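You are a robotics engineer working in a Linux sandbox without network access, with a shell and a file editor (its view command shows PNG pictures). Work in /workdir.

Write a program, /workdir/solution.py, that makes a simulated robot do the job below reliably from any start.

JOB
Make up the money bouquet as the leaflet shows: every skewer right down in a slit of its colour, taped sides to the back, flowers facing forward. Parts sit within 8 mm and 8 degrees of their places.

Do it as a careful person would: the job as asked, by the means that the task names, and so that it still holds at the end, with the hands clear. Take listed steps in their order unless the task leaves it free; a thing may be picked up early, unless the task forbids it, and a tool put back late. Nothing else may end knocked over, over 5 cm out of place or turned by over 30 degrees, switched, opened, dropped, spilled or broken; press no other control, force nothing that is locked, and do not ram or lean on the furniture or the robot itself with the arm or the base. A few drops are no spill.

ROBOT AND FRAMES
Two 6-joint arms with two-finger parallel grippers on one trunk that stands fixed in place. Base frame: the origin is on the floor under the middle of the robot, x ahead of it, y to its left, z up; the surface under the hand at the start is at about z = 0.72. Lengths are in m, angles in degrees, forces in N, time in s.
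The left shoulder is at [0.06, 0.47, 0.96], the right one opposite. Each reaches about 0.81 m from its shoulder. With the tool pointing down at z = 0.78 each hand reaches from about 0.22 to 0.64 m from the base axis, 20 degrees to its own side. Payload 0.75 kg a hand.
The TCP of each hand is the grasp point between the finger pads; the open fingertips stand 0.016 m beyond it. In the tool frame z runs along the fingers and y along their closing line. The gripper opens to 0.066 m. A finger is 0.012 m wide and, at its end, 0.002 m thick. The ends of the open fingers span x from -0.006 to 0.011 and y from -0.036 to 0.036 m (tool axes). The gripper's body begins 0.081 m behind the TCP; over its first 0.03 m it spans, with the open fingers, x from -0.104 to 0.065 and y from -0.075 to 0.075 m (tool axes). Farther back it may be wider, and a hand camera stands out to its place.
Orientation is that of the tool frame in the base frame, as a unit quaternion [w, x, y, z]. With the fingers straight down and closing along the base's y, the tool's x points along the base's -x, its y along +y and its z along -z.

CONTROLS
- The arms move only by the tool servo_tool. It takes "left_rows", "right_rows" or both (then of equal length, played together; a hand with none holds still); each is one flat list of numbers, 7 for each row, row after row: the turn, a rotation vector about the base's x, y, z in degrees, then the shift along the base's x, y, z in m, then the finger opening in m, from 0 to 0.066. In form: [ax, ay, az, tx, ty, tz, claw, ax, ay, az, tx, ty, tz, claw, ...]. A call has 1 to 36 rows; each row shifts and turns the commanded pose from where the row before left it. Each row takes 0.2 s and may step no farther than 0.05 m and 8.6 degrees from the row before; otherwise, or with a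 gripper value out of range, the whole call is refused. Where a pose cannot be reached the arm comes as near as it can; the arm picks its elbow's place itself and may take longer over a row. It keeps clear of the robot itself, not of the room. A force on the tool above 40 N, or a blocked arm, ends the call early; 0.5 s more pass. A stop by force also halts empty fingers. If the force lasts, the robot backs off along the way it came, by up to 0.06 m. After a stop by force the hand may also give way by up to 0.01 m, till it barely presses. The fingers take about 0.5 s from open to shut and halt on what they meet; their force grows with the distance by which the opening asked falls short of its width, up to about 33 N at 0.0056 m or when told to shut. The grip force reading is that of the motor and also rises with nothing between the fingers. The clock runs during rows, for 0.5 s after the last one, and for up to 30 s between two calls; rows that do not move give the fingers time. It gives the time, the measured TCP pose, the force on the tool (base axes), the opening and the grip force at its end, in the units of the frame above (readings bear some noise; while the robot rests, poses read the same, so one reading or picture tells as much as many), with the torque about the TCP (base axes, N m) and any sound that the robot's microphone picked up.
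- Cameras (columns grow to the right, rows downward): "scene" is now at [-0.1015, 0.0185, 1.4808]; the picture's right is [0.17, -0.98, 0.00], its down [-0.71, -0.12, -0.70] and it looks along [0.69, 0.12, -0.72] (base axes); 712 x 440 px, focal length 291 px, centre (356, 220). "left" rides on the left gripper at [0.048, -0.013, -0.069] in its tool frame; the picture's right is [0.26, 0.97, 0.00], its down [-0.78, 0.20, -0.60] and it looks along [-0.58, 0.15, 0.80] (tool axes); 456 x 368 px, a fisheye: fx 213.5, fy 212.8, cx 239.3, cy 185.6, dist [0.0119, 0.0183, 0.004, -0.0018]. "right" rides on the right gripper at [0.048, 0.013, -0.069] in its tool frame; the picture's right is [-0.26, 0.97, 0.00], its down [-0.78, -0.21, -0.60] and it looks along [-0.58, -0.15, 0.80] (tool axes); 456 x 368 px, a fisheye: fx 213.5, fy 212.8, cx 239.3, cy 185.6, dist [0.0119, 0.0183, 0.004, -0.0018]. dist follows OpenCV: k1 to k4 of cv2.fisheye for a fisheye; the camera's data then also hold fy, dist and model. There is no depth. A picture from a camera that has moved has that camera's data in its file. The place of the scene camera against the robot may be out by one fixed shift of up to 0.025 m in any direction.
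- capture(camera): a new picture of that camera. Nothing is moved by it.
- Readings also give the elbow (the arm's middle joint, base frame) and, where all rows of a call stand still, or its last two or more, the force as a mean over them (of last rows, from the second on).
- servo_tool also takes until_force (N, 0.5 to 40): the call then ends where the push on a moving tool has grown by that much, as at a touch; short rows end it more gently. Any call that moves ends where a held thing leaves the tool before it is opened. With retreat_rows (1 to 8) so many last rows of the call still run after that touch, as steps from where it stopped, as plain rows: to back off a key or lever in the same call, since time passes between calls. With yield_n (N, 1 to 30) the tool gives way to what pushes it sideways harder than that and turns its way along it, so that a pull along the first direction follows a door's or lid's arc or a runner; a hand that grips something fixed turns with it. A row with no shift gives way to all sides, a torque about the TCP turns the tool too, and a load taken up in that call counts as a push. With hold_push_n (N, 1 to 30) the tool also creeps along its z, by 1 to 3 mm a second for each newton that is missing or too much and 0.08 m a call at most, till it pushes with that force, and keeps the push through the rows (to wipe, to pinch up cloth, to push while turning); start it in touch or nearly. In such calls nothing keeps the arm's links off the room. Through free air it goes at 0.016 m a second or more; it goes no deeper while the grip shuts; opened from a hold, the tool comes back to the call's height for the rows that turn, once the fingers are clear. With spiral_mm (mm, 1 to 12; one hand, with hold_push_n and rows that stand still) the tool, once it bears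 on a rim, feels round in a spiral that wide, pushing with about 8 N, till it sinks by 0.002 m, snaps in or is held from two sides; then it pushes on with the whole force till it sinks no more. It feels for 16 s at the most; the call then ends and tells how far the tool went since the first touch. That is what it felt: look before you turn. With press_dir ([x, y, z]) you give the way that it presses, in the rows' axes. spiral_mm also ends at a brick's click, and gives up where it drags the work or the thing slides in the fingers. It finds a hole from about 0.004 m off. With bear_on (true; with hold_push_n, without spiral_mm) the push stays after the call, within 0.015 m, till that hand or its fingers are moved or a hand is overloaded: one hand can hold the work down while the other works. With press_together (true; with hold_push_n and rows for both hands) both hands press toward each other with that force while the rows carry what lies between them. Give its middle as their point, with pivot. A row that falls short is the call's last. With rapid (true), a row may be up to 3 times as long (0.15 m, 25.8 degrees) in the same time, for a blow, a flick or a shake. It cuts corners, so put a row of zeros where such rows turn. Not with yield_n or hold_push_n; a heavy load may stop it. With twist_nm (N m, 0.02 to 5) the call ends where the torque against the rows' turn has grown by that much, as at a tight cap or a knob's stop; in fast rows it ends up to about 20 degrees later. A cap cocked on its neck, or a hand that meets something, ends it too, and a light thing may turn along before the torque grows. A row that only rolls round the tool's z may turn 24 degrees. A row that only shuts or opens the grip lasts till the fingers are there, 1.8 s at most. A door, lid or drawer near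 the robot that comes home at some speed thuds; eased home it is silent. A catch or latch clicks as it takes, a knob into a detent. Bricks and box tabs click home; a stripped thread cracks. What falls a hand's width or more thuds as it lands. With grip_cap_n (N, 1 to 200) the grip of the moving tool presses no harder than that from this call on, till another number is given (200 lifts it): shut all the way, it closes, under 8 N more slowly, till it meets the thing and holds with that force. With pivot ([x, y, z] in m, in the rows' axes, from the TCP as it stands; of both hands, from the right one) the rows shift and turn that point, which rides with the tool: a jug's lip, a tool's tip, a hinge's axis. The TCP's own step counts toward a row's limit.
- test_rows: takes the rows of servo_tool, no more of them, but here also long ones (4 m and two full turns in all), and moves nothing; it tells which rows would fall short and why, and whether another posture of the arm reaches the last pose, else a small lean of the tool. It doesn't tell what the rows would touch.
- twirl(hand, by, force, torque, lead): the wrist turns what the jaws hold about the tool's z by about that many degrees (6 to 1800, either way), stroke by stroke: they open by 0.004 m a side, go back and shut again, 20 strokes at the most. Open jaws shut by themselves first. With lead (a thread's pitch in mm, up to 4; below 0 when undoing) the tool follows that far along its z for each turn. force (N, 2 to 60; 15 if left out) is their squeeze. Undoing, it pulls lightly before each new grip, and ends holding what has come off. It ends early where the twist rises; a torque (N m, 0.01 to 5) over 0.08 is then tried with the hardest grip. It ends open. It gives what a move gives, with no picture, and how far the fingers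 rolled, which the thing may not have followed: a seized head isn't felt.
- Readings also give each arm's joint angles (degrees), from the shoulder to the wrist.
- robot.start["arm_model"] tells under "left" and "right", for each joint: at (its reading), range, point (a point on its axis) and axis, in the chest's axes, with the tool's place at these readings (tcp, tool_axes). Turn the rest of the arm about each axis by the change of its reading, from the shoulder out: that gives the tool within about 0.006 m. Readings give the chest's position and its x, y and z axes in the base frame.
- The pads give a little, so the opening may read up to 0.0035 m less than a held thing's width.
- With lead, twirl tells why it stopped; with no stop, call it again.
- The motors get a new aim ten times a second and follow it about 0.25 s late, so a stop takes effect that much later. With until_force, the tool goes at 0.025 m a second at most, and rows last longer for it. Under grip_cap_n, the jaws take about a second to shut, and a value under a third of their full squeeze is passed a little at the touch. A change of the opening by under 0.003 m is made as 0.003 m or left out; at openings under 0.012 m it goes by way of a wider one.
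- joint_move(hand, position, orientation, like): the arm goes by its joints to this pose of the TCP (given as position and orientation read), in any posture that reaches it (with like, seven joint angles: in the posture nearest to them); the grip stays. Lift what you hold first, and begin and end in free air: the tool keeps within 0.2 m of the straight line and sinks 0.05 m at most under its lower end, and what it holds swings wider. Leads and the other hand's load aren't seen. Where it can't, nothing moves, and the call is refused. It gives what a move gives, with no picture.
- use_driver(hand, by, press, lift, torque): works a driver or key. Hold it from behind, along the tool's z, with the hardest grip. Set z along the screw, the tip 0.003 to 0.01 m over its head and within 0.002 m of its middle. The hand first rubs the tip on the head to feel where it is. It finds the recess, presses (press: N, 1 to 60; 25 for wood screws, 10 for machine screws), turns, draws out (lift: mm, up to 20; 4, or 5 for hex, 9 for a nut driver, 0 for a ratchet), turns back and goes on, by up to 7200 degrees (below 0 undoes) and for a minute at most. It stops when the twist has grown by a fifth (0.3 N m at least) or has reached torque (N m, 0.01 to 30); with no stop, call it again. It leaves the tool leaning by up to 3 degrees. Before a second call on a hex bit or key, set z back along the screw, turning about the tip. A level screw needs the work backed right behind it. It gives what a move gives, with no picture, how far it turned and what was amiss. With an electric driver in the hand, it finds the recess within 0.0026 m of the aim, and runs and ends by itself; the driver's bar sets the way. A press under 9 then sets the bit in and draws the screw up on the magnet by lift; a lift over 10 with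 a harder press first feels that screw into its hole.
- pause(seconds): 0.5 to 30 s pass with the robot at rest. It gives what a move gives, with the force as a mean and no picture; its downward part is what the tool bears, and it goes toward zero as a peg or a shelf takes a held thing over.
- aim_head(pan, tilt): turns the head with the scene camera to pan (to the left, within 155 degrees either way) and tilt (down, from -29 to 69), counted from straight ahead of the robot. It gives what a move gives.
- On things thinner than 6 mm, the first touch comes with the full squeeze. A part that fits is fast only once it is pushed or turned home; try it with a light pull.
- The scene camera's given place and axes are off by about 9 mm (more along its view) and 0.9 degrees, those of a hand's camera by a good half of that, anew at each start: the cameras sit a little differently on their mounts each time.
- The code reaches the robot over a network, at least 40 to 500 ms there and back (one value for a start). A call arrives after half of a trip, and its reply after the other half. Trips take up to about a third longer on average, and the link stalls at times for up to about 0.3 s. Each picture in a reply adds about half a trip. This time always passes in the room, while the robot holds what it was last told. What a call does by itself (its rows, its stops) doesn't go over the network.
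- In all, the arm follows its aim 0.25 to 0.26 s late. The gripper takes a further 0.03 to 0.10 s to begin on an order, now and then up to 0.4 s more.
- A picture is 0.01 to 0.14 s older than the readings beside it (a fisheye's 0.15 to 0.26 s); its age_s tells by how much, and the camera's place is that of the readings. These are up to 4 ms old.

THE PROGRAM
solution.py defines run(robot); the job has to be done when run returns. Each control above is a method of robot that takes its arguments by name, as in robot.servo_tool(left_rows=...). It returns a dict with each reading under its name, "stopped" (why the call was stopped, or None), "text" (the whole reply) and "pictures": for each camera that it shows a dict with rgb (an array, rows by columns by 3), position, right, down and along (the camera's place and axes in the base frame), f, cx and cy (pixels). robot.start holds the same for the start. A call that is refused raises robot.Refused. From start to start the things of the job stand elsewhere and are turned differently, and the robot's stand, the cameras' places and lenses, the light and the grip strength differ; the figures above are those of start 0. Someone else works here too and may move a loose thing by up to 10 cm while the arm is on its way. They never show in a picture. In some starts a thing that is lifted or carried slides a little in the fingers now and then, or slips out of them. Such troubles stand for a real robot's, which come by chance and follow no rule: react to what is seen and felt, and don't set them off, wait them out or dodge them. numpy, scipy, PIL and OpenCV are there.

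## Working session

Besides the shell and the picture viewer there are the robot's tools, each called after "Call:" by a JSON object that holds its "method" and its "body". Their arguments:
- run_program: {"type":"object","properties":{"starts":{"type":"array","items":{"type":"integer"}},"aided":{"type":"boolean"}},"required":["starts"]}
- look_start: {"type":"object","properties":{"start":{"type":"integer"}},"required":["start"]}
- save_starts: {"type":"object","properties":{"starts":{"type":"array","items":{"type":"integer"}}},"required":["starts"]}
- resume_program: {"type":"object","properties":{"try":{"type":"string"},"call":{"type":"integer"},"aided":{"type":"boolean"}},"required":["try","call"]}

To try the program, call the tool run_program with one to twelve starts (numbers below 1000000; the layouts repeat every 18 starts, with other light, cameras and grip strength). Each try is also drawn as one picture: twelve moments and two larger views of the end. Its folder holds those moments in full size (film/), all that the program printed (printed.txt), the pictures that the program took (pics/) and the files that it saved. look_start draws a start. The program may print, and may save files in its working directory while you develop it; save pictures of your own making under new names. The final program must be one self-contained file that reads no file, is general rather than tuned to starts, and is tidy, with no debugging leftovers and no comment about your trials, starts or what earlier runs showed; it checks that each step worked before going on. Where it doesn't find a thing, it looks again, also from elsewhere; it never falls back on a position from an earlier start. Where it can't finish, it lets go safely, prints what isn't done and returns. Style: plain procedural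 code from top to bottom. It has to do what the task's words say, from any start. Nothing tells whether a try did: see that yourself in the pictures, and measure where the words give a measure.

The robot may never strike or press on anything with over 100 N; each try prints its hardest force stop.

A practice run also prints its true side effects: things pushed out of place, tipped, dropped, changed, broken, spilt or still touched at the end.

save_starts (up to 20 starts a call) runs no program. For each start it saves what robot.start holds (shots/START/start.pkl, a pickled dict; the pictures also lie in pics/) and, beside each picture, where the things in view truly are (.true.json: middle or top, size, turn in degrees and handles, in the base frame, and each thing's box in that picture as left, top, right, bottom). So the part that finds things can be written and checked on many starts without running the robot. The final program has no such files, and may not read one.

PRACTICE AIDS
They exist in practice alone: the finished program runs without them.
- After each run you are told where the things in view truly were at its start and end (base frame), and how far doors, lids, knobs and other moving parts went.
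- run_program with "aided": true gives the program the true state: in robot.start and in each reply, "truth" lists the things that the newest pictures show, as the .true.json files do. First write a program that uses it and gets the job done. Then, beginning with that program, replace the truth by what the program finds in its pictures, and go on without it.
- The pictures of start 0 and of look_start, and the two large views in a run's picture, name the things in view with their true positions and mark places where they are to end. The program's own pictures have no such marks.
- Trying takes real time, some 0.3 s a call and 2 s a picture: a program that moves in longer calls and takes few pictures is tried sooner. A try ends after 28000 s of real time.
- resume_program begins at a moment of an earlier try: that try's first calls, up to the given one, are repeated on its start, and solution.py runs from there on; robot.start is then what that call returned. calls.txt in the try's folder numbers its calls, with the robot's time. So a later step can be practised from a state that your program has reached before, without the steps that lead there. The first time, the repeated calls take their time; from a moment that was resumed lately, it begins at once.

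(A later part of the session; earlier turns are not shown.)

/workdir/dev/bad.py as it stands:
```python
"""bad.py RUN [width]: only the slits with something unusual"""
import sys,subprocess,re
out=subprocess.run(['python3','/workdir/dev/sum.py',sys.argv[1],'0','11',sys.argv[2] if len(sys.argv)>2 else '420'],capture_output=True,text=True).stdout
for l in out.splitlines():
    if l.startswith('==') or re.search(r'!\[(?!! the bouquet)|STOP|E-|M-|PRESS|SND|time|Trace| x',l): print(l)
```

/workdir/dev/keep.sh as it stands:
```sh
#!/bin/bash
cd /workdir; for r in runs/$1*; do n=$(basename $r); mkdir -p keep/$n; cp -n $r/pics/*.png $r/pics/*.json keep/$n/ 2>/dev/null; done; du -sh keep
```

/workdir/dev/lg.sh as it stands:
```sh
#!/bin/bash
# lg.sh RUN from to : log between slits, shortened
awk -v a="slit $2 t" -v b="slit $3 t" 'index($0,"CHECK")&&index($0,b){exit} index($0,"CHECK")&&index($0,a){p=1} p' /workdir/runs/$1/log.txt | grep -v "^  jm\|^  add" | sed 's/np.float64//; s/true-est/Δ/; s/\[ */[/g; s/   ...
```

Call:
{"method": "run_program", "body": {"starts": [133,151,134,152,132,135,139,142,129,131,126,137], "aided": true}}

```text
start 133: the program ran to its end; ended at 2880 s after 1297 calls; force stops 0; side effects: none; picture: runs/056_start133/film.png
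truly, at the start (base frame, m): banknote on a skewer middle [0.392, 0.205, 0.849], turned -90.0 degrees; banknote on a skewer middle [0.452, 0.25, 0.849], turned -90.0 degrees; banknote on a skewer middle [0.512, 0.205, 0.849], turned -90.0 degrees; banknote on a skewer middle [0.572, 0.25, 0.849], turned -90.0 degrees; banknote on a skewer middle [0.632, 0.205, 0.849], turned -90.0 degrees; yellow wafers on a skewer middle [0.628, -0.255, 0.82], turned -90.0 degrees; green crackers on a skewer middle [0.588, -0.33, 0.809], turned -90.0 degrees; purple sweet on a skewer middle [0.548, -0.255, 0.818], turned -90.0 degrees; blue greeting on a skewer middle [0.514, -0.33, 0.792], turned -90.0 degrees; black owl on a skewer middle [0.474, -0.255, 0.798], turned -90.0 degrees; red silk daisy middle [0.443, 0.011, 0.728], turned -178.0 degrees; orange silk daisy middle [0.695, -0.213, 0.728], turned -29.0 degrees; wrapped foot with marked slits middle [0.585, -0.03, 0.868], turned -90.0 degrees; pink thank-you topper middle [0.476, 0.406, 0.78], turned -90.0 degrees; purple sweet carton middle [0.37, 0.41, 0.755], turned -90.0 degrees
truly, at the end (base frame, m): banknote on a skewer middle [0.592, -0.03, 0.885], turned -90.0 degrees; banknote on a skewer middle [0.584, 0.016, 0.881], turned -87.0 degrees; banknote on a skewer middle [0.584, -0.076, 0.881], turned -93.0 degrees; banknote on a skewer middle [0.575, 0.059, 0.872], turned -83.0 degrees; banknote on a skewer middle [0.575, -0.118, 0.872], turned -97.0 degrees; yellow wafers on a skewer middle [0.531, -0.031, 0.859], turned -90.0 degrees; green crackers on a skewer middle [0.53, 0.027, 0.843], turned -90.0 degrees; purple sweet on a skewer middle [0.531, -0.088, 0.852], turned -90.0 degrees; blue greeting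 on a skewer middle [0.503, -0.013, 0.828], turned -92.0 degrees; black owl on a skewer middle [0.502, -0.057, 0.833], turned -86.0 degrees; red silk daisy middle [0.503, 0.025, 0.816], turned -101.0 degrees; orange silk daisy middle [0.503, -0.085, 0.815], turned -78.0 degrees; purple sweet carton middle [0.37, 0.48, 0.755], turned -90.0 degrees; pink thank-you topper middle [0.476, 0.406, 0.78], turned -90.0 degrees; purple sweet carton middle [0.37, 0.41, 0.755], turned -90.0 degrees; purple sweet carton middle [0.37, 0.55, 0.755], turned -90.0 degrees

start 151: the program ran to its end; ended at 2775 s after 1313 calls; force stops 0; side effects: none; picture: runs/056_start151/film.png
truly, at the start (base frame, m): banknote on a skewer middle [0.392, 0.205, 0.849], turned -90.0 degrees; banknote on a skewer middle [0.452, 0.25, 0.849], turned -90.0 degrees; banknote on a skewer middle [0.512, 0.205, 0.849], turned -90.0 degrees; banknote on a skewer middle [0.572, 0.25, 0.849], turned -90.0 degrees; banknote on a skewer middle [0.632, 0.205, 0.849], turned -90.0 degrees; yellow wafers on a skewer middle [0.627, -0.255, 0.82], turned -90.0 degrees; green crackers on a skewer middle [0.588, -0.33, 0.809], turned -90.0 degrees; purple sweet on a skewer middle [0.547, -0.255, 0.818], turned -90.0 degrees; blue greeting on a skewer middle [0.514, -0.33, 0.792], turned -90.0 degrees; black owl on a skewer middle [0.474, -0.255, 0.798], turned -90.0 degrees; red silk daisy middle [0.443, 0.011, 0.728], turned -178.0 degrees; orange silk daisy middle [0.695, -0.213, 0.728], turned -29.0 degrees; yellow wafer carton middle [0.38, 0.775, 0.764], turned -90.0 degrees; purple sweet carton middle [0.37, 0.62, 0.755], turned -90.0 degrees; green cracker carton middle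 [0.46, 0.775, 0.764], turned -90.0 degrees; purple sweet carton middle [0.37, 0.55, 0.755], turned -90.0 degrees
truly, at the end (base frame, m): banknote on a skewer middle [0.592, -0.031, 0.885], turned -91.0 degrees; banknote on a skewer middle [0.584, 0.016, 0.881], turned -87.0 degrees; banknote on a skewer middle [0.583, -0.076, 0.881], turned -94.0 degrees; banknote on a skewer middle [0.575, 0.058, 0.872], turned -83.0 degrees; banknote on a skewer middle [0.573, -0.119, 0.872], turned -98.0 degrees; yellow wafers on a skewer middle [0.531, -0.031, 0.859], turned -91.0 degrees; green crackers on a skewer middle [0.531, 0.027, 0.843], turned -90.0 degrees; purple sweet on a skewer middle [0.53, -0.088, 0.852], turned -91.0 degrees; blue greeting on a skewer middle [0.503, -0.013, 0.828], turned -92.0 degrees; black owl on a skewer middle [0.501, -0.056, 0.833], turned -86.0 degrees; red silk daisy middle [0.503, 0.026, 0.816], turned -102.0 degrees; orange silk daisy middle [0.501, -0.088, 0.818], turned -78.0 degrees; purple sweet carton middle [0.37, 0.48, 0.755], turned -90.0 degrees; purple sweet carton middle [0.37, 0.41, 0.755], turned -90.0 degrees; pink thank-you topper middle [0.476, 0.406, 0.78], turned -90.0 degrees; purple sweet carton middle [0.37, 0.55, 0.755], turned -90.0 degrees

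start 134: the program ran to its end; ended at 3207 s after 1649 calls; force stops 1, the hardest at 45 N; side effects: none; picture: runs/056_start134/film.png
truly, at the start (base frame, m): banknote on a skewer middle [0.292, 0.305, 0.849], turned -90.0 degrees; banknote on a skewer middle [0.352, 0.35, 0.849], turned -90.0 degrees; banknote on a skewer middle [0.412, 0.305, 0.849], turned -90.0 degrees; banknote on a skewer middle [0.472, 0.35, 0.849], turned -90.0 degrees; banknote on a skewer middle [0.532, 0.305, 0.849], turned -90.0 degrees; yellow wafers on a skewer middle [0.527, -0.155, 0.82], turned -90.0 degrees; green crackers on a skewer middle [0.488, -0.23, 0.809], turned -90.0 degrees; purple sweet on a skewer middle [0.448, -0.155, 0.818], turned -90.0 degrees; blue greeting on a skewer middle [0.414, -0.23, 0.792], turned -90.0 degrees; black owl on a skewer middle [0.374, -0.155, 0.798], turned -90.0 degrees; red silk daisy middle [0.298, -0.048, 0.725], turned -130.0 degrees; orange silk daisy middle [0.305, -0.054, 0.728], turned 109.0 degrees; pink thank-you topper middle [0.375, 0.506, 0.78], turned -90.0 degrees; wrapped foot with marked slits middle [0.485, 0.07, 0.868], turned -90.0 degrees; purple sweet carton middle [0.27, 0.51, 0.755], turned -90.0 degrees; bouquet leaflet middle [0.736, 0.07, 1.069], turned -90.0 degrees
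truly, at the end (base frame, m): banknote on a skewer middle [0.492, 0.068, 0.885], turned -90.0 degrees; banknote on a skewer middle [0.484, 0.116, 0.881], turned -87.0 degrees; banknote on a skewer middle [0.484, 0.024, 0.881], turned -93.0 degrees; banknote on a skewer middle [0.475, 0.158, 0.872], turned -83.0 degrees; banknote on a skewer middle [0.475, -0.019, 0.872], turned -97.0 degrees; yellow wafers on a skewer middle [0.342, 0.21, 0.727], turned 79.0 degrees; green crackers on a skewer middle [0.43, 0.126, 0.843], turned -90.0 degrees; purple sweet on a skewer middle [0.43, 0.011, 0.852], turned -90.0 degrees; blue greeting on a skewer middle [0.403, 0.086, 0.828], turned -92.0 degrees; black owl on a skewer middle [0.402, 0.042, 0.833], turned -85.0 degrees; red silk daisy middle [0.403, 0.125, 0.816], turned -101.0 degrees; orange silk daisy middle [0.403, 0.014, 0.815], turned -78.0 degrees; pink thank-you topper middle [0.375, 0.506, 0.78], turned -90.0 degrees; purple sweet carton middle [0.27, 0.51, 0.755], turned -90.0 degrees; purple sweet carton middle [0.27, 0.58, 0.755], turned -90.0 degrees; purple sweet carton middle [0.27, 0.65, 0.755], turned -90.0 degrees

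start 152: the program ran to its end; ended at 2699 s after 1261 calls; force stops 0; side effects: none; picture: runs/056_start152/film.png
truly, at the start (base frame, m): banknote on a skewer middle [0.292, 0.305, 0.849], turned -90.0 degrees; banknote on a skewer middle [0.352, 0.35, 0.849], turned -90.0 degrees; banknote on a skewer middle [0.412, 0.305, 0.849], turned -90.0 degrees; banknote on a skewer middle [0.472, 0.35, 0.849], turned -90.0 degrees; banknote on a skewer middle [0.532, 0.305, 0.849], turned -90.0 degrees; yellow wafers on a skewer middle [0.527, -0.155, 0.82], turned -90.0 degrees; green crackers on a skewer middle [0.488, -0.23, 0.809], turned -90.0 degrees; purple sweet on a skewer middle [0.447, -0.155, 0.818], turned -90.0 degrees; blue greeting on a skewer middle [0.414, -0.23, 0.792], turned -90.0 degrees; black owl on a skewer middle [0.374, -0.155, 0.798], turned -90.0 degrees; red silk daisy middle [0.298, -0.048, 0.725], turned -130.0 degrees; orange silk daisy middle [0.305, -0.054, 0.728], turned 109.0 degrees; wrapped foot with marked slits middle [0.485, 0.07, 0.868], turned -90.0 degrees; bouquet leaflet middle [0.736, 0.07, 1.069], turned -90.0 degrees; pink thank-you topper middle [0.376, 0.506, 0.78], turned -90.0 degrees
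truly, at the end (base frame, m): banknote on a skewer middle [0.492, 0.071, 0.885], turned -90.0 degrees; banknote on a skewer middle [0.484, 0.115, 0.881], turned -87.0 degrees; banknote on a skewer middle [0.484, 0.023, 0.881], turned -93.0 degrees; banknote on a skewer middle [0.475, 0.158, 0.872], turned -83.0 degrees; banknote on a skewer middle [0.475, -0.019, 0.872], turned -97.0 degrees; yellow wafers on a skewer middle [0.431, 0.068, 0.859], turned -90.0 degrees; green crackers on a skewer middle [0.43, 0.126, 0.843], turned -90.0 degrees; purple sweet on a skewer middle [0.43, 0.011, 0.852], turned -90.0 degrees; blue greeting on a skewer middle [0.403, 0.086, 0.828], turned -92.0 degrees; black owl on a skewer middle [0.402, 0.042, 0.833], turned -85.0 degrees; red silk daisy middle [0.403, 0.124, 0.816], turned -101.0 degrees; orange silk daisy middle [0.403, 0.014, 0.815], turned -78.0 degrees; pink thank-you topper middle [0.376, 0.506, 0.78], turned -90.0 degrees; purple sweet carton middle [0.27, 0.51, 0.755], turned -90.0 degrees; purple sweet carton middle [0.27, 0.58, 0.755], turned -90.0 degrees; purple sweet carton middle [0.27, 0.65, 0.755], turned -90.0 degrees

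start 132: the program ran to its end; ended at 2412 s after 1229 calls; force stops 0; side effects: none; picture: runs/056_start132/film.png
truly, at the start (base frame, m): banknote on a skewer middle [0.342, 0.155, 0.849], turned -90.0 degrees; banknote on a skewer middle [0.402, 0.2, 0.849], turned -90.0 degrees; banknote on a skewer middle [0.462, 0.155, 0.849], turned -90.0 degrees; banknote on a skewer middle [0.522, 0.2, 0.849], turned -90.0 degrees; banknote on a skewer middle [0.582, 0.155, 0.849], turned -90.0 degrees; yellow wafers on a skewer middle [0.577, -0.305, 0.82], turned -90.0 degrees; green crackers on a skewer middle [0.538, -0.38, 0.809], turned -90.0 degrees; purple sweet on a skewer middle [0.497, -0.305, 0.818], turned -90.0 degrees; blue greeting on a skewer middle [0.464, -0.38, 0.792], turned -90.0 degrees; black owl on a skewer middle [0.424, -0.305, 0.798], turned -90.0 degrees; orange silk daisy middle [0.336, -0.019, 0.728], turned 38.0 degrees; wrapped foot with marked slits middle [0.535, -0.08, 0.868], turned -90.0 degrees; pink thank-you topper middle [0.426, 0.356, 0.78], turned -90.0 degrees; purple sweet carton middle [0.32, 0.36, 0.755], turned -90.0 degrees; purple sweet carton middle [0.32, 0.43, 0.755], turned -90.0 degrees
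truly, at the end (base frame, m): banknote on a skewer middle [0.542, -0.082, 0.885], turned -91.0 degrees; banknote on a skewer middle [0.534, -0.034, 0.881], turned -87.0 degrees; banknote on a skewer middle [0.533, -0.126, 0.881], turned -94.0 degrees; banknote on a skewer middle [0.525, 0.008, 0.872], turned -84.0 degrees; banknote on a skewer middle [0.523, -0.169, 0.872], turned -98.0 degrees; yellow wafers on a skewer middle [0.481, -0.081, 0.859], turned -91.0 degrees; green crackers on a skewer middle [0.481, -0.023, 0.843], turned -90.0 degrees; purple sweet on a skewer middle [0.479, -0.138, 0.852], turned -91.0 degrees; blue greeting on a skewer middle [0.453, -0.063, 0.828], turned -93.0 degrees; black owl on a skewer middle [0.451, -0.106, 0.833], turned -86.0 degrees; red silk daisy middle [0.453, -0.024, 0.816], turned -102.0 degrees; orange silk daisy middle [0.452, -0.135, 0.815], turned -79.0 degrees; pink thank-you topper middle [0.426, 0.356, 0.78], turned -90.0 degrees; purple sweet carton middle [0.32, 0.43, 0.755], turned -90.0 degrees; purple sweet carton middle [0.32, 0.5, 0.755], turned -90.0 degrees; purple sweet carton middle [0.32, 0.36, 0.755], turned -90.0 degrees

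start 135: the program ran to its end; ended at 2444 s after 1232 calls; force stops 0; side effects: none; picture: runs/056_start135/film.png
truly, at the start (base frame, m): banknote on a skewer middle [0.292, 0.305, 0.849], turned -90.0 degrees; banknote on a skewer middle [0.352, 0.35, 0.849], turned -90.0 degrees; banknote on a skewer middle [0.412, 0.305, 0.849], turned -90.0 degrees; banknote on a skewer middle [0.472, 0.35, 0.849], turned -90.0 degrees; banknote on a skewer middle [0.532, 0.305, 0.849], turned -90.0 degrees; yellow wafers on a skewer middle [0.527, -0.155, 0.82], turned -90.0 degrees; green crackers on a skewer middle [0.488, -0.23, 0.809], turned -90.0 degrees; purple sweet on a skewer middle [0.447, -0.155, 0.818], turned -90.0 degrees; blue greeting on a skewer middle [0.414, -0.23, 0.792], turned -90.0 degrees; black owl on a skewer middle [0.374, -0.155, 0.798], turned -90.0 degrees; red silk daisy middle [0.387, -0.243, 0.762], turned 176.0 degrees; orange silk daisy middle [0.292, 0.122, 0.728], turned 168.0 degrees; wrapped foot with marked slits middle [0.485, 0.07, 0.868], turned -90.0 degrees; pink thank-you topper middle [0.376, 0.506, 0.78], turned -90.0 degrees; bouquet leaflet middle [0.736, 0.07, 1.069], turned -90.0 degrees; purple sweet carton middle [0.27, 0.51, 0.755], turned -90.0 degrees
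truly, at the end (base frame, m): banknote on a skewer middle [0.492, 0.069, 0.885], turned -90.0 degrees; banknote on a skewer middle [0.484, 0.116, 0.881], turned -87.0 degrees; banknote on a skewer middle [0.484, 0.024, 0.881], turned -94.0 degrees; banknote on a skewer middle [0.475, 0.159, 0.872], turned -83.0 degrees; banknote on a skewer middle [0.474, -0.018, 0.872], turned -97.0 degrees; yellow wafers on a skewer middle [0.431, 0.069, 0.859], turned -90.0 degrees; green crackers on a skewer middle [0.43, 0.127, 0.843], turned -90.0 degrees; purple sweet on a skewer middle [0.43, 0.012, 0.852], turned -91.0 degrees; blue greeting on a skewer middle [0.403, 0.087, 0.828], turned -92.0 degrees; black owl on a skewer middle [0.402, 0.044, 0.833], turned -86.0 degrees; red silk daisy middle [0.403, 0.126, 0.816], turned -101.0 degrees; orange silk daisy middle [0.403, 0.014, 0.816], turned -78.0 degrees; pink thank-you topper middle [0.376, 0.506, 0.78], turned -90.0 degrees; purple sweet carton middle [0.27, 0.51, 0.755], turned -90.0 degrees; purple sweet carton middle [0.27, 0.58, 0.755], turned -90.0 degrees; purple sweet carton middle [0.27, 0.65, 0.755], turned -90.0 degrees

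start 139: the program ran to its end; ended at 2792 s after 1343 calls; force stops 0; side effects: none; picture: runs/056_start139/film.png
truly, at the start (base frame, m): banknote on a skewer middle [0.292, 0.255, 0.849], turned -90.0 degrees; banknote on a skewer middle [0.352, 0.3, 0.849], turned -90.0 degrees; banknote on a skewer middle [0.412, 0.255, 0.849], turned -90.0 degrees; banknote on a skewer middle [0.472, 0.3, 0.849], turned -90.0 degrees; banknote on a skewer middle [0.532, 0.255, 0.849], turned -90.0 degrees; yellow wafers on a skewer middle [0.528, -0.205, 0.82], turned -90.0 degrees; green crackers on a skewer middle [0.488, -0.28, 0.809], turned -90.0 degrees; purple sweet on a skewer middle [0.448, -0.205, 0.818], turned -90.0 degrees; blue greeting on a skewer middle [0.415, -0.28, 0.792], turned -90.0 degrees; black owl on a skewer middle [0.374, -0.205, 0.798], turned -90.0 degrees; red silk daisy middle [0.293, -0.092, 0.728], turned -179.0 degrees; orange silk daisy middle [0.365, -0.302, 0.751], turned 116.0 degrees; wrapped foot with marked slits middle [0.485, 0.02, 0.868], turned -90.0 degrees; bouquet leaflet middle [0.736, 0.02, 1.069], turned -90.0 degrees
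truly, at the end (base frame, m): banknote on a skewer middle [0.492, 0.018, 0.885], turned -91.0 degrees; banknote on a skewer middle [0.484, 0.066, 0.881], turned -87.0 degrees; banknote on a skewer middle [0.483, -0.026, 0.881], turned -94.0 degrees; banknote on a skewer middle [0.475, 0.109, 0.872], turned -83.0 degrees; banknote on a skewer middle [0.473, -0.068, 0.872], turned -98.0 degrees; yellow wafers on a skewer middle [0.431, 0.02, 0.859], turned -91.0 degrees; green crackers on a skewer middle [0.431, 0.077, 0.843], turned -90.0 degrees; purple sweet on a skewer middle [0.43, -0.038, 0.852], turned -91.0 degrees; blue greeting on a skewer middle [0.403, 0.037, 0.828], turned -92.0 degrees; black owl on a skewer middle [0.401, -0.006, 0.833], turned -86.0 degrees; red silk daisy middle [0.403, 0.076, 0.816], turned -102.0 degrees; orange silk daisy middle [0.402, -0.035, 0.815], turned -78.0 degrees; pink thank-you topper middle [0.375, 0.456, 0.78], turned -90.0 degrees; purple sweet carton middle [0.27, 0.46, 0.755], turned -90.0 degrees; purple sweet carton middle [0.27, 0.53, 0.755], turned -90.0 degrees; purple sweet carton middle [0.27, 0.6, 0.755], turned -90.0 degrees

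start 142: the program ran to its end; ended at 2438 s after 1176 calls; force stops 1, the hardest at 40 N; side effects: none; picture: runs/056_start142/film.png
truly, at the start (base frame, m): banknote on a skewer middle [0.342, 0.255, 0.849], turned -90.0 degrees; banknote on a skewer middle [0.402, 0.3, 0.849], turned -90.0 degrees; banknote on a skewer middle [0.462, 0.255, 0.849], turned -90.0 degrees; banknote on a skewer middle [0.522, 0.3, 0.849], turned -90.0 degrees; banknote on a skewer middle [0.582, 0.255, 0.849], turned -90.0 degrees; yellow wafers on a skewer middle [0.578, -0.205, 0.82], turned -90.0 degrees; green crackers on a skewer middle [0.538, -0.28, 0.809], turned -90.0 degrees; purple sweet on a skewer middle [0.498, -0.205, 0.818], turned -90.0 degrees; blue greeting on a skewer middle [0.464, -0.28, 0.792], turned -90.0 degrees; black owl on a skewer middle [0.424, -0.205, 0.798], turned -90.0 degrees; red silk daisy middle [0.639, -0.331, 0.728], turned 161.0 degrees; orange silk daisy middle [0.299, -0.156, 0.728], turned 88.0 degrees; wrapped foot with marked slits middle [0.535, 0.02, 0.868], turned -90.0 degrees; pink thank-you topper middle [0.425, 0.456, 0.78], turned -90.0 degrees; purple sweet carton middle [0.32, 0.46, 0.755], turned -90.0 degrees
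truly, at the end (base frame, m): banknote on a skewer middle [0.542, 0.019, 0.885], turned -90.0 degrees; banknote on a skewer middle [0.534, 0.067, 0.881], turned -87.0 degrees; banknote on a skewer middle [0.534, -0.025, 0.881], turned -93.0 degrees; banknote on a skewer middle [0.524, 0.109, 0.872], turned -83.0 degrees; banknote on a skewer middle [0.525, -0.068, 0.872], turned -97.0 degrees; yellow wafers on a skewer middle [0.481, 0.019, 0.859], turned -90.0 degrees; green crackers on a skewer middle [0.48, 0.077, 0.843], turned -90.0 degrees; purple sweet on a skewer middle [0.481, -0.038, 0.852], turned -90.0 degrees; blue greeting on a skewer middle [0.453, 0.037, 0.828], turned -92.0 degrees; black owl on a skewer middle [0.452, -0.006, 0.833], turned -85.0 degrees; red silk daisy middle [0.453, 0.076, 0.816], turned -101.0 degrees; orange silk daisy middle [0.453, -0.035, 0.815], turned -78.0 degrees; pink thank-you topper middle [0.425, 0.456, 0.78], turned -90.0 degrees; purple sweet carton middle [0.32, 0.46, 0.755], turned -90.0 degrees; purple sweet carton middle [0.32, 0.53, 0.755], turned -90.0 degrees; purple sweet carton middle [0.32, 0.6, 0.755], turned -90.0 degrees

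start 129: the program ran to its end; ended at 2618 s after 1221 calls; force stops 0; side effects: none; picture: runs/056_start129/film.png
truly, at the start (base frame, m): banknote on a skewer middle [0.342, 0.105, 0.849], turned -90.0 degrees; banknote on a skewer middle [0.402, 0.15, 0.849], turned -90.0 degrees; banknote on a skewer middle [0.462, 0.105, 0.849], turned -90.0 degrees; banknote on a skewer middle [0.522, 0.15, 0.849], turned -90.0 degrees; banknote on a skewer middle [0.582, 0.105, 0.849], turned -90.0 degrees; yellow wafers on a skewer middle [0.577, -0.355, 0.82], turned -90.0 degrees; green crackers on a skewer middle [0.538, -0.43, 0.809], turned -90.0 degrees; purple sweet on a skewer middle [0.497, -0.355, 0.818], turned -90.0 degrees; blue greeting on a skewer middle [0.464, -0.43, 0.792], turned -90.0 degrees; black owl on a skewer middle [0.424, -0.355, 0.798], turned -90.0 degrees; red silk daisy middle [0.346, -0.274, 0.728], turned 32.0 degrees; orange silk daisy middle [0.337, -0.087, 0.728], turned -164.0 degrees; wrapped foot with marked slits middle [0.535, -0.13, 0.868], turned -90.0 degrees; pink thank-you topper middle [0.426, 0.306, 0.78], turned -90.0 degrees; purple sweet carton middle [0.32, 0.31, 0.755], turned -90.0 degrees; bouquet leaflet middle [0.786, -0.13, 1.069], turned -90.0 degrees
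truly, at the end (base frame, m): banknote on a skewer middle [0.542, -0.131, 0.885], turned -90.0 degrees; banknote on a skewer middle [0.534, -0.083, 0.881], turned -87.0 degrees; banknote on a skewer middle [0.534, -0.175, 0.881], turned -93.0 degrees; banknote on a skewer middle [0.525, -0.041, 0.872], turned -83.0 degrees; banknote on a skewer middle [0.525, -0.218, 0.872], turned -97.0 degrees; yellow wafers on a skewer middle [0.481, -0.131, 0.859], turned -90.0 degrees; green crackers on a skewer middle [0.481, -0.073, 0.843], turned -90.0 degrees; purple sweet on a skewer middle [0.48, -0.188, 0.852], turned -90.0 degrees; blue greeting on a skewer middle [0.453, -0.113, 0.828], turned -92.0 degrees; black owl on a skewer middle [0.452, -0.156, 0.833], turned -85.0 degrees; red silk daisy middle [0.453, -0.074, 0.816], turned -101.0 degrees; orange silk daisy middle [0.453, -0.185, 0.815], turned -78.0 degrees; purple sweet carton middle [0.32, 0.45, 0.755], turned -90.0 degrees; purple sweet carton middle [0.32, 0.52, 0.755], turned -90.0 degrees; purple sweet carton middle [0.32, 0.38, 0.755], turned -90.0 degrees; pink thank-you topper middle [0.426, 0.306, 0.78], turned -90.0 degrees

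start 131: the program ran to its end; ended at 2475 s after 1218 calls; force stops 0; side effects: none; picture: runs/056_start131/film.png
truly, at the start (base frame, m): banknote on a skewer middle [0.342, 0.255, 0.849], turned -90.0 degrees; banknote on a skewer middle [0.402, 0.3, 0.849], turned -90.0 degrees; banknote on a skewer middle [0.462, 0.255, 0.849], turned -90.0 degrees; banknote on a skewer middle [0.522, 0.3, 0.849], turned -90.0 degrees; banknote on a skewer middle [0.582, 0.255, 0.849], turned -90.0 degrees; yellow wafers on a skewer middle [0.578, -0.205, 0.82], turned -90.0 degrees; green crackers on a skewer middle [0.538, -0.28, 0.809], turned -90.0 degrees; purple sweet on a skewer middle [0.498, -0.205, 0.818], turned -90.0 degrees; blue greeting on a skewer middle [0.464, -0.28, 0.792], turned -90.0 degrees; black owl on a skewer middle [0.424, -0.205, 0.798], turned -90.0 degrees; red silk daisy middle [0.263, -0.122, 0.728], turned 16.0 degrees; orange silk daisy middle [0.338, -0.092, 0.728], turned -144.0 degrees; wrapped foot with marked slits middle [0.535, 0.02, 0.868], turned -90.0 degrees; pink thank-you topper middle [0.425, 0.456, 0.78], turned -90.0 degrees; purple sweet carton middle [0.32, 0.46, 0.755], turned -90.0 degrees
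truly, at the end (base frame, m): banknote on a skewer middle [0.542, 0.02, 0.885], turned -90.0 degrees; banknote on a skewer middle [0.534, 0.067, 0.881], turned -87.0 degrees; banknote on a skewer middle [0.534, -0.025, 0.881], turned -93.0 degrees; banknote on a skewer middle [0.525, 0.109, 0.872], turned -83.0 degrees; banknote on a skewer middle [0.525, -0.068, 0.872], turned -97.0 degrees; yellow wafers on a skewer middle [0.481, 0.02, 0.859], turned -90.0 degrees; green crackers on a skewer middle [0.482, 0.077, 0.843], turned -90.0 degrees; purple sweet on a skewer middle [0.481, -0.038, 0.852], turned -90.0 degrees; blue greeting on a skewer middle [0.453, 0.037, 0.828], turned -92.0 degrees; black owl on a skewer middle [0.452, -0.006, 0.833], turned -85.0 degrees; red silk daisy middle [0.453, 0.076, 0.816], turned -101.0 degrees; orange silk daisy middle [0.453, -0.036, 0.817], turned -78.0 degrees; pink thank-you topper middle [0.425, 0.456, 0.78], turned -90.0 degrees; purple sweet carton middle [0.32, 0.46, 0.755], turned -90.0 degrees; purple sweet carton middle [0.32, 0.53, 0.755], turned -90.0 degrees; purple sweet carton middle [0.32, 0.6, 0.755], turned -90.0 degrees

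start 126: the program ran to its end; ended at 2424 s after 1111 calls; force stops 0; side effects: none; picture: runs/056_start126/film.png
truly, at the start (base frame, m): banknote on a skewer middle [0.342, 0.255, 0.849], turned -90.0 degrees; banknote on a skewer middle [0.402, 0.3, 0.849], turned -90.0 degrees; banknote on a skewer middle [0.462, 0.255, 0.849], turned -90.0 degrees; banknote on a skewer middle [0.522, 0.3, 0.849], turned -90.0 degrees; banknote on a skewer middle [0.582, 0.255, 0.849], turned -90.0 degrees; yellow wafers on a skewer middle [0.577, -0.205, 0.82], turned -90.0 degrees; green crackers on a skewer middle [0.538, -0.28, 0.809], turned -90.0 degrees; purple sweet on a skewer middle [0.497, -0.205, 0.818], turned -90.0 degrees; blue greeting on a skewer middle [0.464, -0.28, 0.792], turned -90.0 degrees; black owl on a skewer middle [0.424, -0.205, 0.798], turned -90.0 degrees; red silk daisy middle [0.286, -0.156, 0.728], turned 157.0 degrees; orange silk daisy middle [0.34, -0.103, 0.728], turned -139.0 degrees; wrapped foot with marked slits middle [0.535, 0.02, 0.868], turned -90.0 degrees; pink thank-you topper middle [0.426, 0.456, 0.78], turned -90.0 degrees; purple sweet carton middle [0.32, 0.46, 0.755], turned -90.0 degrees; purple sweet carton middle [0.32, 0.53, 0.755], turned -90.0 degrees
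truly, at the end (base frame, m): banknote on a skewer middle [0.542, 0.018, 0.885], turned -91.0 degrees; banknote on a skewer middle [0.534, 0.065, 0.881], turned -87.0 degrees; banknote on a skewer middle [0.533, -0.027, 0.881], turned -94.0 degrees; banknote on a skewer middle [0.525, 0.108, 0.872], turned -84.0 degrees; banknote on a skewer middle [0.523, -0.069, 0.872], turned -98.0 degrees; yellow wafers on a skewer middle [0.483, 0.019, 0.859], turned -91.0 degrees; green crackers on a skewer middle [0.481, 0.077, 0.843], turned -90.0 degrees; purple sweet on a skewer middle [0.48, -0.039, 0.852], turned -91.0 degrees; blue greeting on a skewer middle [0.453, 0.036, 0.828], turned -93.0 degrees; black owl on a skewer middle [0.451, -0.007, 0.833], turned -86.0 degrees; red silk daisy middle [0.453, 0.075, 0.816], turned -102.0 degrees; orange silk daisy middle [0.452, -0.036, 0.816], turned -78.0 degrees; pink thank-you topper middle [0.426, 0.456, 0.78], turned -90.0 degrees; purple sweet carton middle [0.32, 0.46, 0.755], turned -90.0 degrees; purple sweet carton middle [0.32, 0.53, 0.755], turned -90.0 degrees; purple sweet carton middle [0.32, 0.6, 0.755], turned -90.0 degrees

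start 137: the program ran to its end; ended at 2698 s after 1349 calls; force stops 0; side effects: none; picture: runs/056_start137/film.png
truly, at the start (base frame, m): banknote on a skewer middle [0.392, 0.155, 0.849], turned -90.0 degrees; banknote on a skewer middle [0.452, 0.2, 0.849], turned -90.0 degrees; banknote on a skewer middle [0.512, 0.155, 0.849], turned -90.0 degrees; banknote on a skewer middle [0.572, 0.2, 0.849], turned -90.0 degrees; banknote on a skewer middle [0.632, 0.155, 0.849], turned -90.0 degrees; yellow wafers on a skewer middle [0.627, -0.305, 0.82], turned -90.0 degrees; green crackers on a skewer middle [0.588, -0.38, 0.809], turned -90.0 degrees; purple sweet on a skewer middle [0.547, -0.305, 0.818], turned -90.0 degrees; blue greeting on a skewer middle [0.514, -0.38, 0.792], turned -90.0 degrees; black owl on a skewer middle [0.474, -0.305, 0.798], turned -90.0 degrees; red silk daisy middle [0.358, -0.244, 0.728], turned -169.0 degrees; orange silk daisy middle [0.39, -0.082, 0.728], turned 145.0 degrees; wrapped foot with marked slits middle [0.585, -0.08, 0.868], turned -90.0 degrees; purple sweet carton middle [0.37, 0.36, 0.755], turned -90.0 degrees
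truly, at the end (base frame, m): banknote on a skewer middle [0.592, -0.081, 0.885], turned -90.0 degrees; banknote on a skewer middle [0.584, -0.033, 0.881], turned -87.0 degrees; banknote on a skewer middle [0.584, -0.125, 0.881], turned -93.0 degrees; banknote on a skewer middle [0.575, 0.009, 0.872], turned -83.0 degrees; banknote on a skewer middle [0.575, -0.168, 0.872], turned -97.0 degrees; yellow wafers on a skewer middle [0.531, -0.081, 0.859], turned -90.0 degrees; green crackers on a skewer middle [0.532, -0.023, 0.843], turned -90.0 degrees; purple sweet on a skewer middle [0.532, -0.138, 0.852], turned -90.0 degrees; blue greeting on a skewer middle [0.503, -0.063, 0.828], turned -92.0 degrees; black owl on a skewer middle [0.502, -0.106, 0.833], turned -85.0 degrees; red silk daisy middle [0.503, -0.024, 0.816], turned -101.0 degrees; orange silk daisy middle [0.503, -0.135, 0.815], turned -78.0 degrees; purple sweet carton middle [0.37, 0.5, 0.755], turned -90.0 degrees; purple sweet carton middle [0.37, 0.43, 0.755], turned -90.0 degrees; purple sweet carton middle [0.37, 0.57, 0.755], turned -90.0 degrees; purple sweet carton middle [0.37, 0.36, 0.755], turned -90.0 degrees
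```

```bash
cd /workdir && bash dev/keep.sh 056 >/dev/null 2>&1; python3 dev/bad.py 056 200 | head -80
```

```text
== 056_start126
== 056_start129
== 056_start131
7 (199s) K:rface(s152,a45,u) >front(s70,p15,u) PUTl E+ M+ D22.3/22.1 PRESSr D33.3/33.3
11 (343s) K:ledge(s48,p160,f) >face(s100,a75,u) PUTr x*2 fihT ![has moved in the fingers] PUTr E+ M+(9) D22.9/21.8 PRESSr D34.4/32.1 ![! the bouquet is made up]
== 056_start132
7 (277s) K:rface(s152,a60,u) >edge(s18,p-40,u) >front(s58,p30,u) PUTr E- E+ M+ D33.9/33.3
== 056_start133
3 (170s) K:lfront(s49,p40,u) PUTl E+ M+ D29.1/29.6 PRESSl D32.4/33.2
11 (350s) K:rtips(s55,p-35,u<10,0T>) >edge(s18,p-160,u) >face(s100,a75,u) PUTr E+ M+(15) DNone/23.7 D24.2/23.7 PRESSr DNone/34.1 D34.4/34.1 ![! the bouquet is made up]
== 056_start134
5 (532s) K:rface(s156,a75,u) >front(s70,p15,u) ![over between the fingers] settle+ K:ltips(s71,p160,u<0,18>) ![ingers closed on nothing] STOP:stopped in row K:ltips(s71,p150,f<0,18>) ![ingers closed on nothing
5 (417s) K:ltips(s71,p150,u<0,18>) ![ingers closed on nothing] STOP45 K:ltips(s71,p150,u<0,18>) STOP:None ["row 4 ![ingers closed on nothing] K:ltips(s47,p140,u<-15,0>) ![ingers closed on nothing] K:ltips(s71,
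7 (224s) K:rface(s152,a30,f) STOPleft ![ipped out of the fingers] K:rface(s152,a45,u) >front(s70,p15,u) PUTl E+ M+ D34.1/33.3
10 (182s) K:redge(s38,p-180,f) >face(s100,a120,f) PUTl E+ M+(25) D33.8/33.3 ![one: the slits in yellow]
== 056_start135
3 (136s) K:lfront(s49,p35,u) PUTl E- E+ M+ D27.2/27.8 PRESSl D32.4/33.3
11 (222s) K:ledge(s18,p-160,f) >face(s100,a75,u) PUTr E+ M+(17) DNone/27.5 D28.1/27.5 PRESSr DNone/32.8 D32.6/32.8 ![! the bouquet is made up]
== 056_start137
0 (244s) K:lface(s226,a75,u) >front(s64,p25,u) PUTr E- E+ M+ STOP:None ['row 1*2 STOP:None ['row 2 STOP:None ['row 1 STOP:None ['row 2*2 STOP:None ['row 1 D32.8/32.6
7 (283s) K:rface(s152,a60,u) >edge(s18,p-40,u) >front(s58,p30,u) PUTr E+ M+ D28.1/27.5 PRESSr D32.8/33.2
== 056_start139
1 (126s) K:lfront(s54,p40,u) PUTl E- E+ M+ D32.3/33.3
7 (221s) K:rface(s152,a30,f) >front(s68,p20,u) PUTl E+ M+ D22.9/23.1 PRESSr D33.2/33.3
10 (481s) K:redge(s18,p-180,u) >face(s100,a120,f) PUTl STOPleft ![ipped out of the fingers] settle+ K:ltips(s63,p40,u<15,0T>) ![ingers closed on nothing] K:ltips(s63,p40,u<0,0>) >edge(s18,p-160,u) >face(s100,a1
11 (251s) K:redge(s18,p-180,u) >edge(s58,p-0,u) >face(s100,a75,u) PUTr E+ M+(15) D27.7/27.2 PRESSr DNone/33.9 D34.7/33.9 ![! the bouquet is made up]
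== 056_start142
3 (157s) K:lfront(s49,p35,u) PUTl E+ M+ D26.6/27.0 PRESSl D32.4/33.4
8 (155s) K:rface(s125,a90,f) PUTr E+ M+(16) STOP40 DNone/34.0 D33.6/34.0
== 056_start151
4 (183s) K:lface(s151,a150,u) >front(s49,p35,u) PUTr E- E+ M+ D33.0/33.4
== 056_start152
0 (282s) K:lface(s226,a45,u) >edge(s22,p-140,u) >front(s72,p40,u) PUTl E-*2 E+ M+ D33.0/32.6
5 (299s) K:rface(s156,a75,u) >front(s70,p15,u) ![ingers closed on nothing] >front(s70,p15,u) PUTl E+ M+ D33.2/32.5
```

```bash
cd /workdir && bash dev/lg.sh 056_start134 5 6 220 | head -90
```

```text
CHECK 559 slit 5 t 1147.1 real 945 cpu 80 pic 90
 examine r True pic 90-93 rot [-0.6 -1.8] tip [-1.3 -1.7 -0.2] sd 0.8 6.0 2222 Δ [3. 2.8 2. ] tilt 1/2 yaw -90
 PICK wafers ('right', 1.8, 'face(s156,a75,u) > front(s70,p15,u)')
 grip r 0.0131 14.0
 slide to 18: -10 11 26 aside [6.5 0.6]
 PASS r face(s156,a75,u) > front(s70,p15,u) call 587
 examine l True pic 94-95 rot [0.7 2. ] tip [4. -0.1 -2.4] sd 0.4 0.7 33 Δ [-4.7 5.9 6.8] tilt 22/23 yaw -118
 grip l 0.0026 30.8
!! yellow slit: the skewer has rolled over between the fingers t 1276.9 pic 95 call 613
 loose wafers 0 pic 95
 loose wafers 3 0.13 [-124.4 142. -70.9] 0.12 [-116.2 139.7 -77.2] pic 98
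 loose wafers 4 0.13 [-112.7 137.8 -74.2] 0.13 [-126.5 141.4 -77.2] pic 102
 settle ('down', 'roll 38 body 0.22', 'Δ [1.3 -2.3 10.4] tilt 90/90 yaw 82')
 examine l True pic 103-104 rot [0. -0.] tip [1. 0.4 0.6] sd 0.5 1.0 33 Δ [1.9 -2. 9.5] tilt 90/90 yaw 82
 PICK wafers ('left', 7.3, 'tips(s71,p160,u<0,18>) > edge(s18,p-40,u) > front(s58,p30,u)')
 glance l True pic 105 rot [-0.2 -0.1] tip [0.2 -0.4 0. ] sd 1.4 0.8 3 Δ [1.9 -2.1 9.5] tilt 90/90 yaw 82
 grip l 0.0002 0.7
 grip l 0.0002 1.6
!! yellow slit: the fingers closed on nothing t 1380.8 pic 105 call 667
STOPPED 1385.4 servo_tool stopped in row 9 (left hand): the arm was blocked (hand on something outside) [] call 670
 mv l t 1386.2 to [508.3 171.9 1146.9] err [-133.6 -24.5 -315.9] [54. 33.3 -6.5] F [-0.9, 1.8, -1.1] w 0.0399 STOP
 step_aside l call 671
 examine l True pic 106-107 rot [-0. 0.1] tip [-3.6 3.1 -1.5] sd 0.4 0.6 33 Δ [0.9 -2.5 10.3] tilt 90/90 yaw 83
 PICK wafers ('left', 7.5, 'tips(s71,p150,f<0,18>) > edge(s18,p-40,u) > front(s58,p30,u)')
 grip l 0.0014 6.5
 grip l 0.0 24.1
!! yellow slit: the fingers closed on nothing t 1433.9 pic 107 call 698
 examine l True pic 108-109 rot [-0.2 -0.3] tip [-0.7 0.3 -2.5] sd 0.4 0.7 33 Δ [0.3 -3.3 10.8] tilt 90/90 yaw 82
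 PICK wafers ('left', 8.1, 'tips(s47,p140,u<0,18>) > edge(s18,p-120,u) > front(s58,p30,u)')
 glance l True pic 110 rot [-0.1 0.3] tip [-0.3 -1.3 1.2] sd 1.5 0.9 3 Δ [1.6 -2.5 11.3] tilt 90/89 yaw 82
 grip l 0.0007 2.6
 grip l 0.0007 3.0
!! yellow slit: the fingers closed on nothing t 1493.7 pic 110 call 725
 examine l True pic 111-112 rot [0.6 0.7] tip [0.5 1.4 -0.7] sd 0.4 0.9 33 Δ [1. -1.8 9.8] tilt 90/89 yaw 83
 PICK wafers ('left', 7.9, 'tips(s71,p160,u<0,18>) > edge(s18,p-40,u) > front(s58,p30,u)')
 glance l True pic 113 rot [-0.2 -0.1] tip [0.2 -0.4 0. ] sd 1.4 0.8 3 Δ [1. -1.8 9.7] tilt 90/89 yaw 83
 grip l 0.0 24.6
 grip l 0.0 23.7
!! yellow slit: the fingers closed on nothing t 1538.6 pic 113 call 756
 examine l True pic 114-115 rot [-0.1 -0.6] tip [-0.6 1.6 -1.3] sd 0.4 0.6 33 Δ [0.5 -1.9 10. ] tilt 90/90 yaw 82
 PICK wafers ('left', 7.9, 'tips(s71,p150,f<0,18>) > edge(s18,p-40,u) > front(s58,p30,u)')
 glance l True pic 116 rot [0. -0.1] tip [0.1 0.4 -0.1] sd 1.1 1.4 3 Δ [0.3 -2.3 9.8] tilt 90/90 yaw 82
 grip l 0.0 4.2
 grip l 0.0 4.8
!! yellow slit: the fingers closed on nothing t 1580.8 pic 116 call 786
 examine l True pic 117-118 rot [-0.6 -1. ] tip [0.9 -1.2 -1. ] sd 0.4 0.7 33 Δ [1.2 -3.3 10.5] tilt 90/90 yaw 82
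 PICK wafers ('left', 8.6, 'tips(s71,p150,f<0,18>) > edge(s18,p-40,u) > front(s58,p30,u)')
 glance l True pic 119 rot [0. 0.] tip [0.2 -0.5 -0. ] sd 1.1 1.4 3 Δ [1.2 -2.9 10.7] tilt 90/90 yaw 82
 grip l 0.0017 4.6
 grip l 0.0 23.8
!! yellow slit: the fingers closed on nothing t 1628.5 pic 119 call 813
 examine l True pic 120-121 rot [-0.6 0.1] tip [0.2 -0. -2.3] sd 0.4 0.7 33 Δ [0.9 -3.1 9.9] tilt 90/90 yaw 81
 PICK wafers ('left', 8.9, 'tips(s71,p150,f<0,18>) > edge(s18,p-40,u) > front(s58,p30,u)')
 glance l True pic 122 rot [0. -0.1] tip [0.3 -0.1 -0.1] sd 1.1 1.4 3 Δ [0.8 -2.9 9.9] tilt 90/90 yaw 81
 grip l 0.0 24.3
 grip l 0.0 24.6
!! yellow slit: the fingers closed on nothing t 1674.1 pic 122 call 846
SLIT 5 FAILED
CHECK 847 slit 5 t 1678.6 real 1376 cpu 128 pic 123
 examine l True pic 123-124 rot [4. 3.2] tip [-10.8 11.9 1.4] sd 0.4 0.6 33 Δ [2. -2.6 11. ] tilt 90/90 yaw 86
 PICK wafers ('left', 8.8, 'tips(s71,p150,u<0,18>) > edge(s18,p-40,u) > front(s58,p30,u)')
 glance l True pic 125 rot [0. 0.] tip [0.1 -0.2 0. ] sd 1.4 0.9 3 Δ [2. -2.4 11. ] tilt 90/90 yaw 86
 grip l 0.0 9.5
 grip l 0.0 9.4
!! yellow slit: the fingers closed on nothing t 1741.1 pic 125 call 879
STOPPED 1748.3 servo_tool stopped in row 22 (left hand): the force on the tool passed its limit at 45 N (the readings are from after the stop) [] call 882
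 mv l t 1749.2 to [381.7 265.4 820.8] err [32.6 -36.3 4.6] [-93.3 66.3 112. ] F [0.2, 0.5, -0.3] w 0.0367 STOP
 step_aside l call 883
 examine l True pic 126-127 rot [-0.6 0.2] tip [1.1 -1.2 -2.7] sd 0.4 0.8 33 Δ [1.4 -2.2 10. ] tilt 90/89 yaw 85
 PICK wafers ('left', 9.0, 'tips(s71,p150,u<0,18>) > edge(s18,p-40,u) > front(s58,p30,u)')
 glance l True pic 128 rot [-0.1 0.1] tip [0.1 -0.8 0.4] sd 1.4 0.9 3 Δ [1.9 -1.5 10.3] tilt 90/89 yaw 85
 grip l 0.0 3.9
 grip l 0.0 2.9
STOPPED 1800.2 servo_tool None ["row 4 (row 4: the arm would meet the robot's body; short by 0.004 m and 0.0 degrees)"] call 910
 mv l t 1801.0 to [341.6 203.6 769.6] err [-0.9 2.3 -4.4] [0.5 0.3 -0.2] F [1.0, -1.0, -1.0] w 0.0219 STOP
!! yellow slit: the fingers closed on nothing t 1801.0 pic 128 call 911
 examine l True pic 129-130 rot [-0.1 -1.4] tip [6.6 3.8 3.5] sd 0.4 0.8 33 Δ [-1.9 -10.2 4.3] tilt 90/90 yaw 84
 PICK wafers ('left', 6.4, 'tips(s47,p140,u<-15,0>) > edge(s18,p-120,u) > front(s58,p30,u)')
 grip l 0.0 0.0
 grip l 0.0 0.1
!! yellow slit: the fingers closed on nothing t 1850.3 pic 130 call 937
 examine l True pic 131-133 rot [-5.1 -4.1] tip [9.6 -21.7 1.2] sd 0.7 0.8 233 Δ [1.2 -1.9 10.3] tilt 90/90 yaw 78
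 PICK wafers ('left', 9.5, 'tips(s71,p160,u<0,18>) > edge(s18,p-40,u) > front(s58,p30,u)')
 glance l True pic 134 rot [-0.2 -0.1] tip [0.3 -0.6 0. ] sd 1.4 0.8 3 Δ [1.2 -1.7 10.3] tilt 90/90 yaw 78
 grip l 0.0 24.0
 grip l 0.0 24.3
!! yellow slit: the fingers closed on nothing t 1902.4 pic 134 call 966
 examine l True pic 135-136 rot [-0.2 0.5] tip [-0.8 0.1 -0.7] sd 0.4 0.6 33 Δ [1.5 -1.9 10.1] tilt 90/90 yaw 78
 PICK wafers ('left', 9.5, 'tips(s71,p150,f<0,18>) > edge(s18,p-40,u) > front(s58,p30,u)')
 glance l True pic 137 rot [-0. -0.] tip [-0. 0.1 0. ] sd 1.1 1.4 3 Δ [1.5 -2. 10.1] tilt 90/90 yaw 78
```

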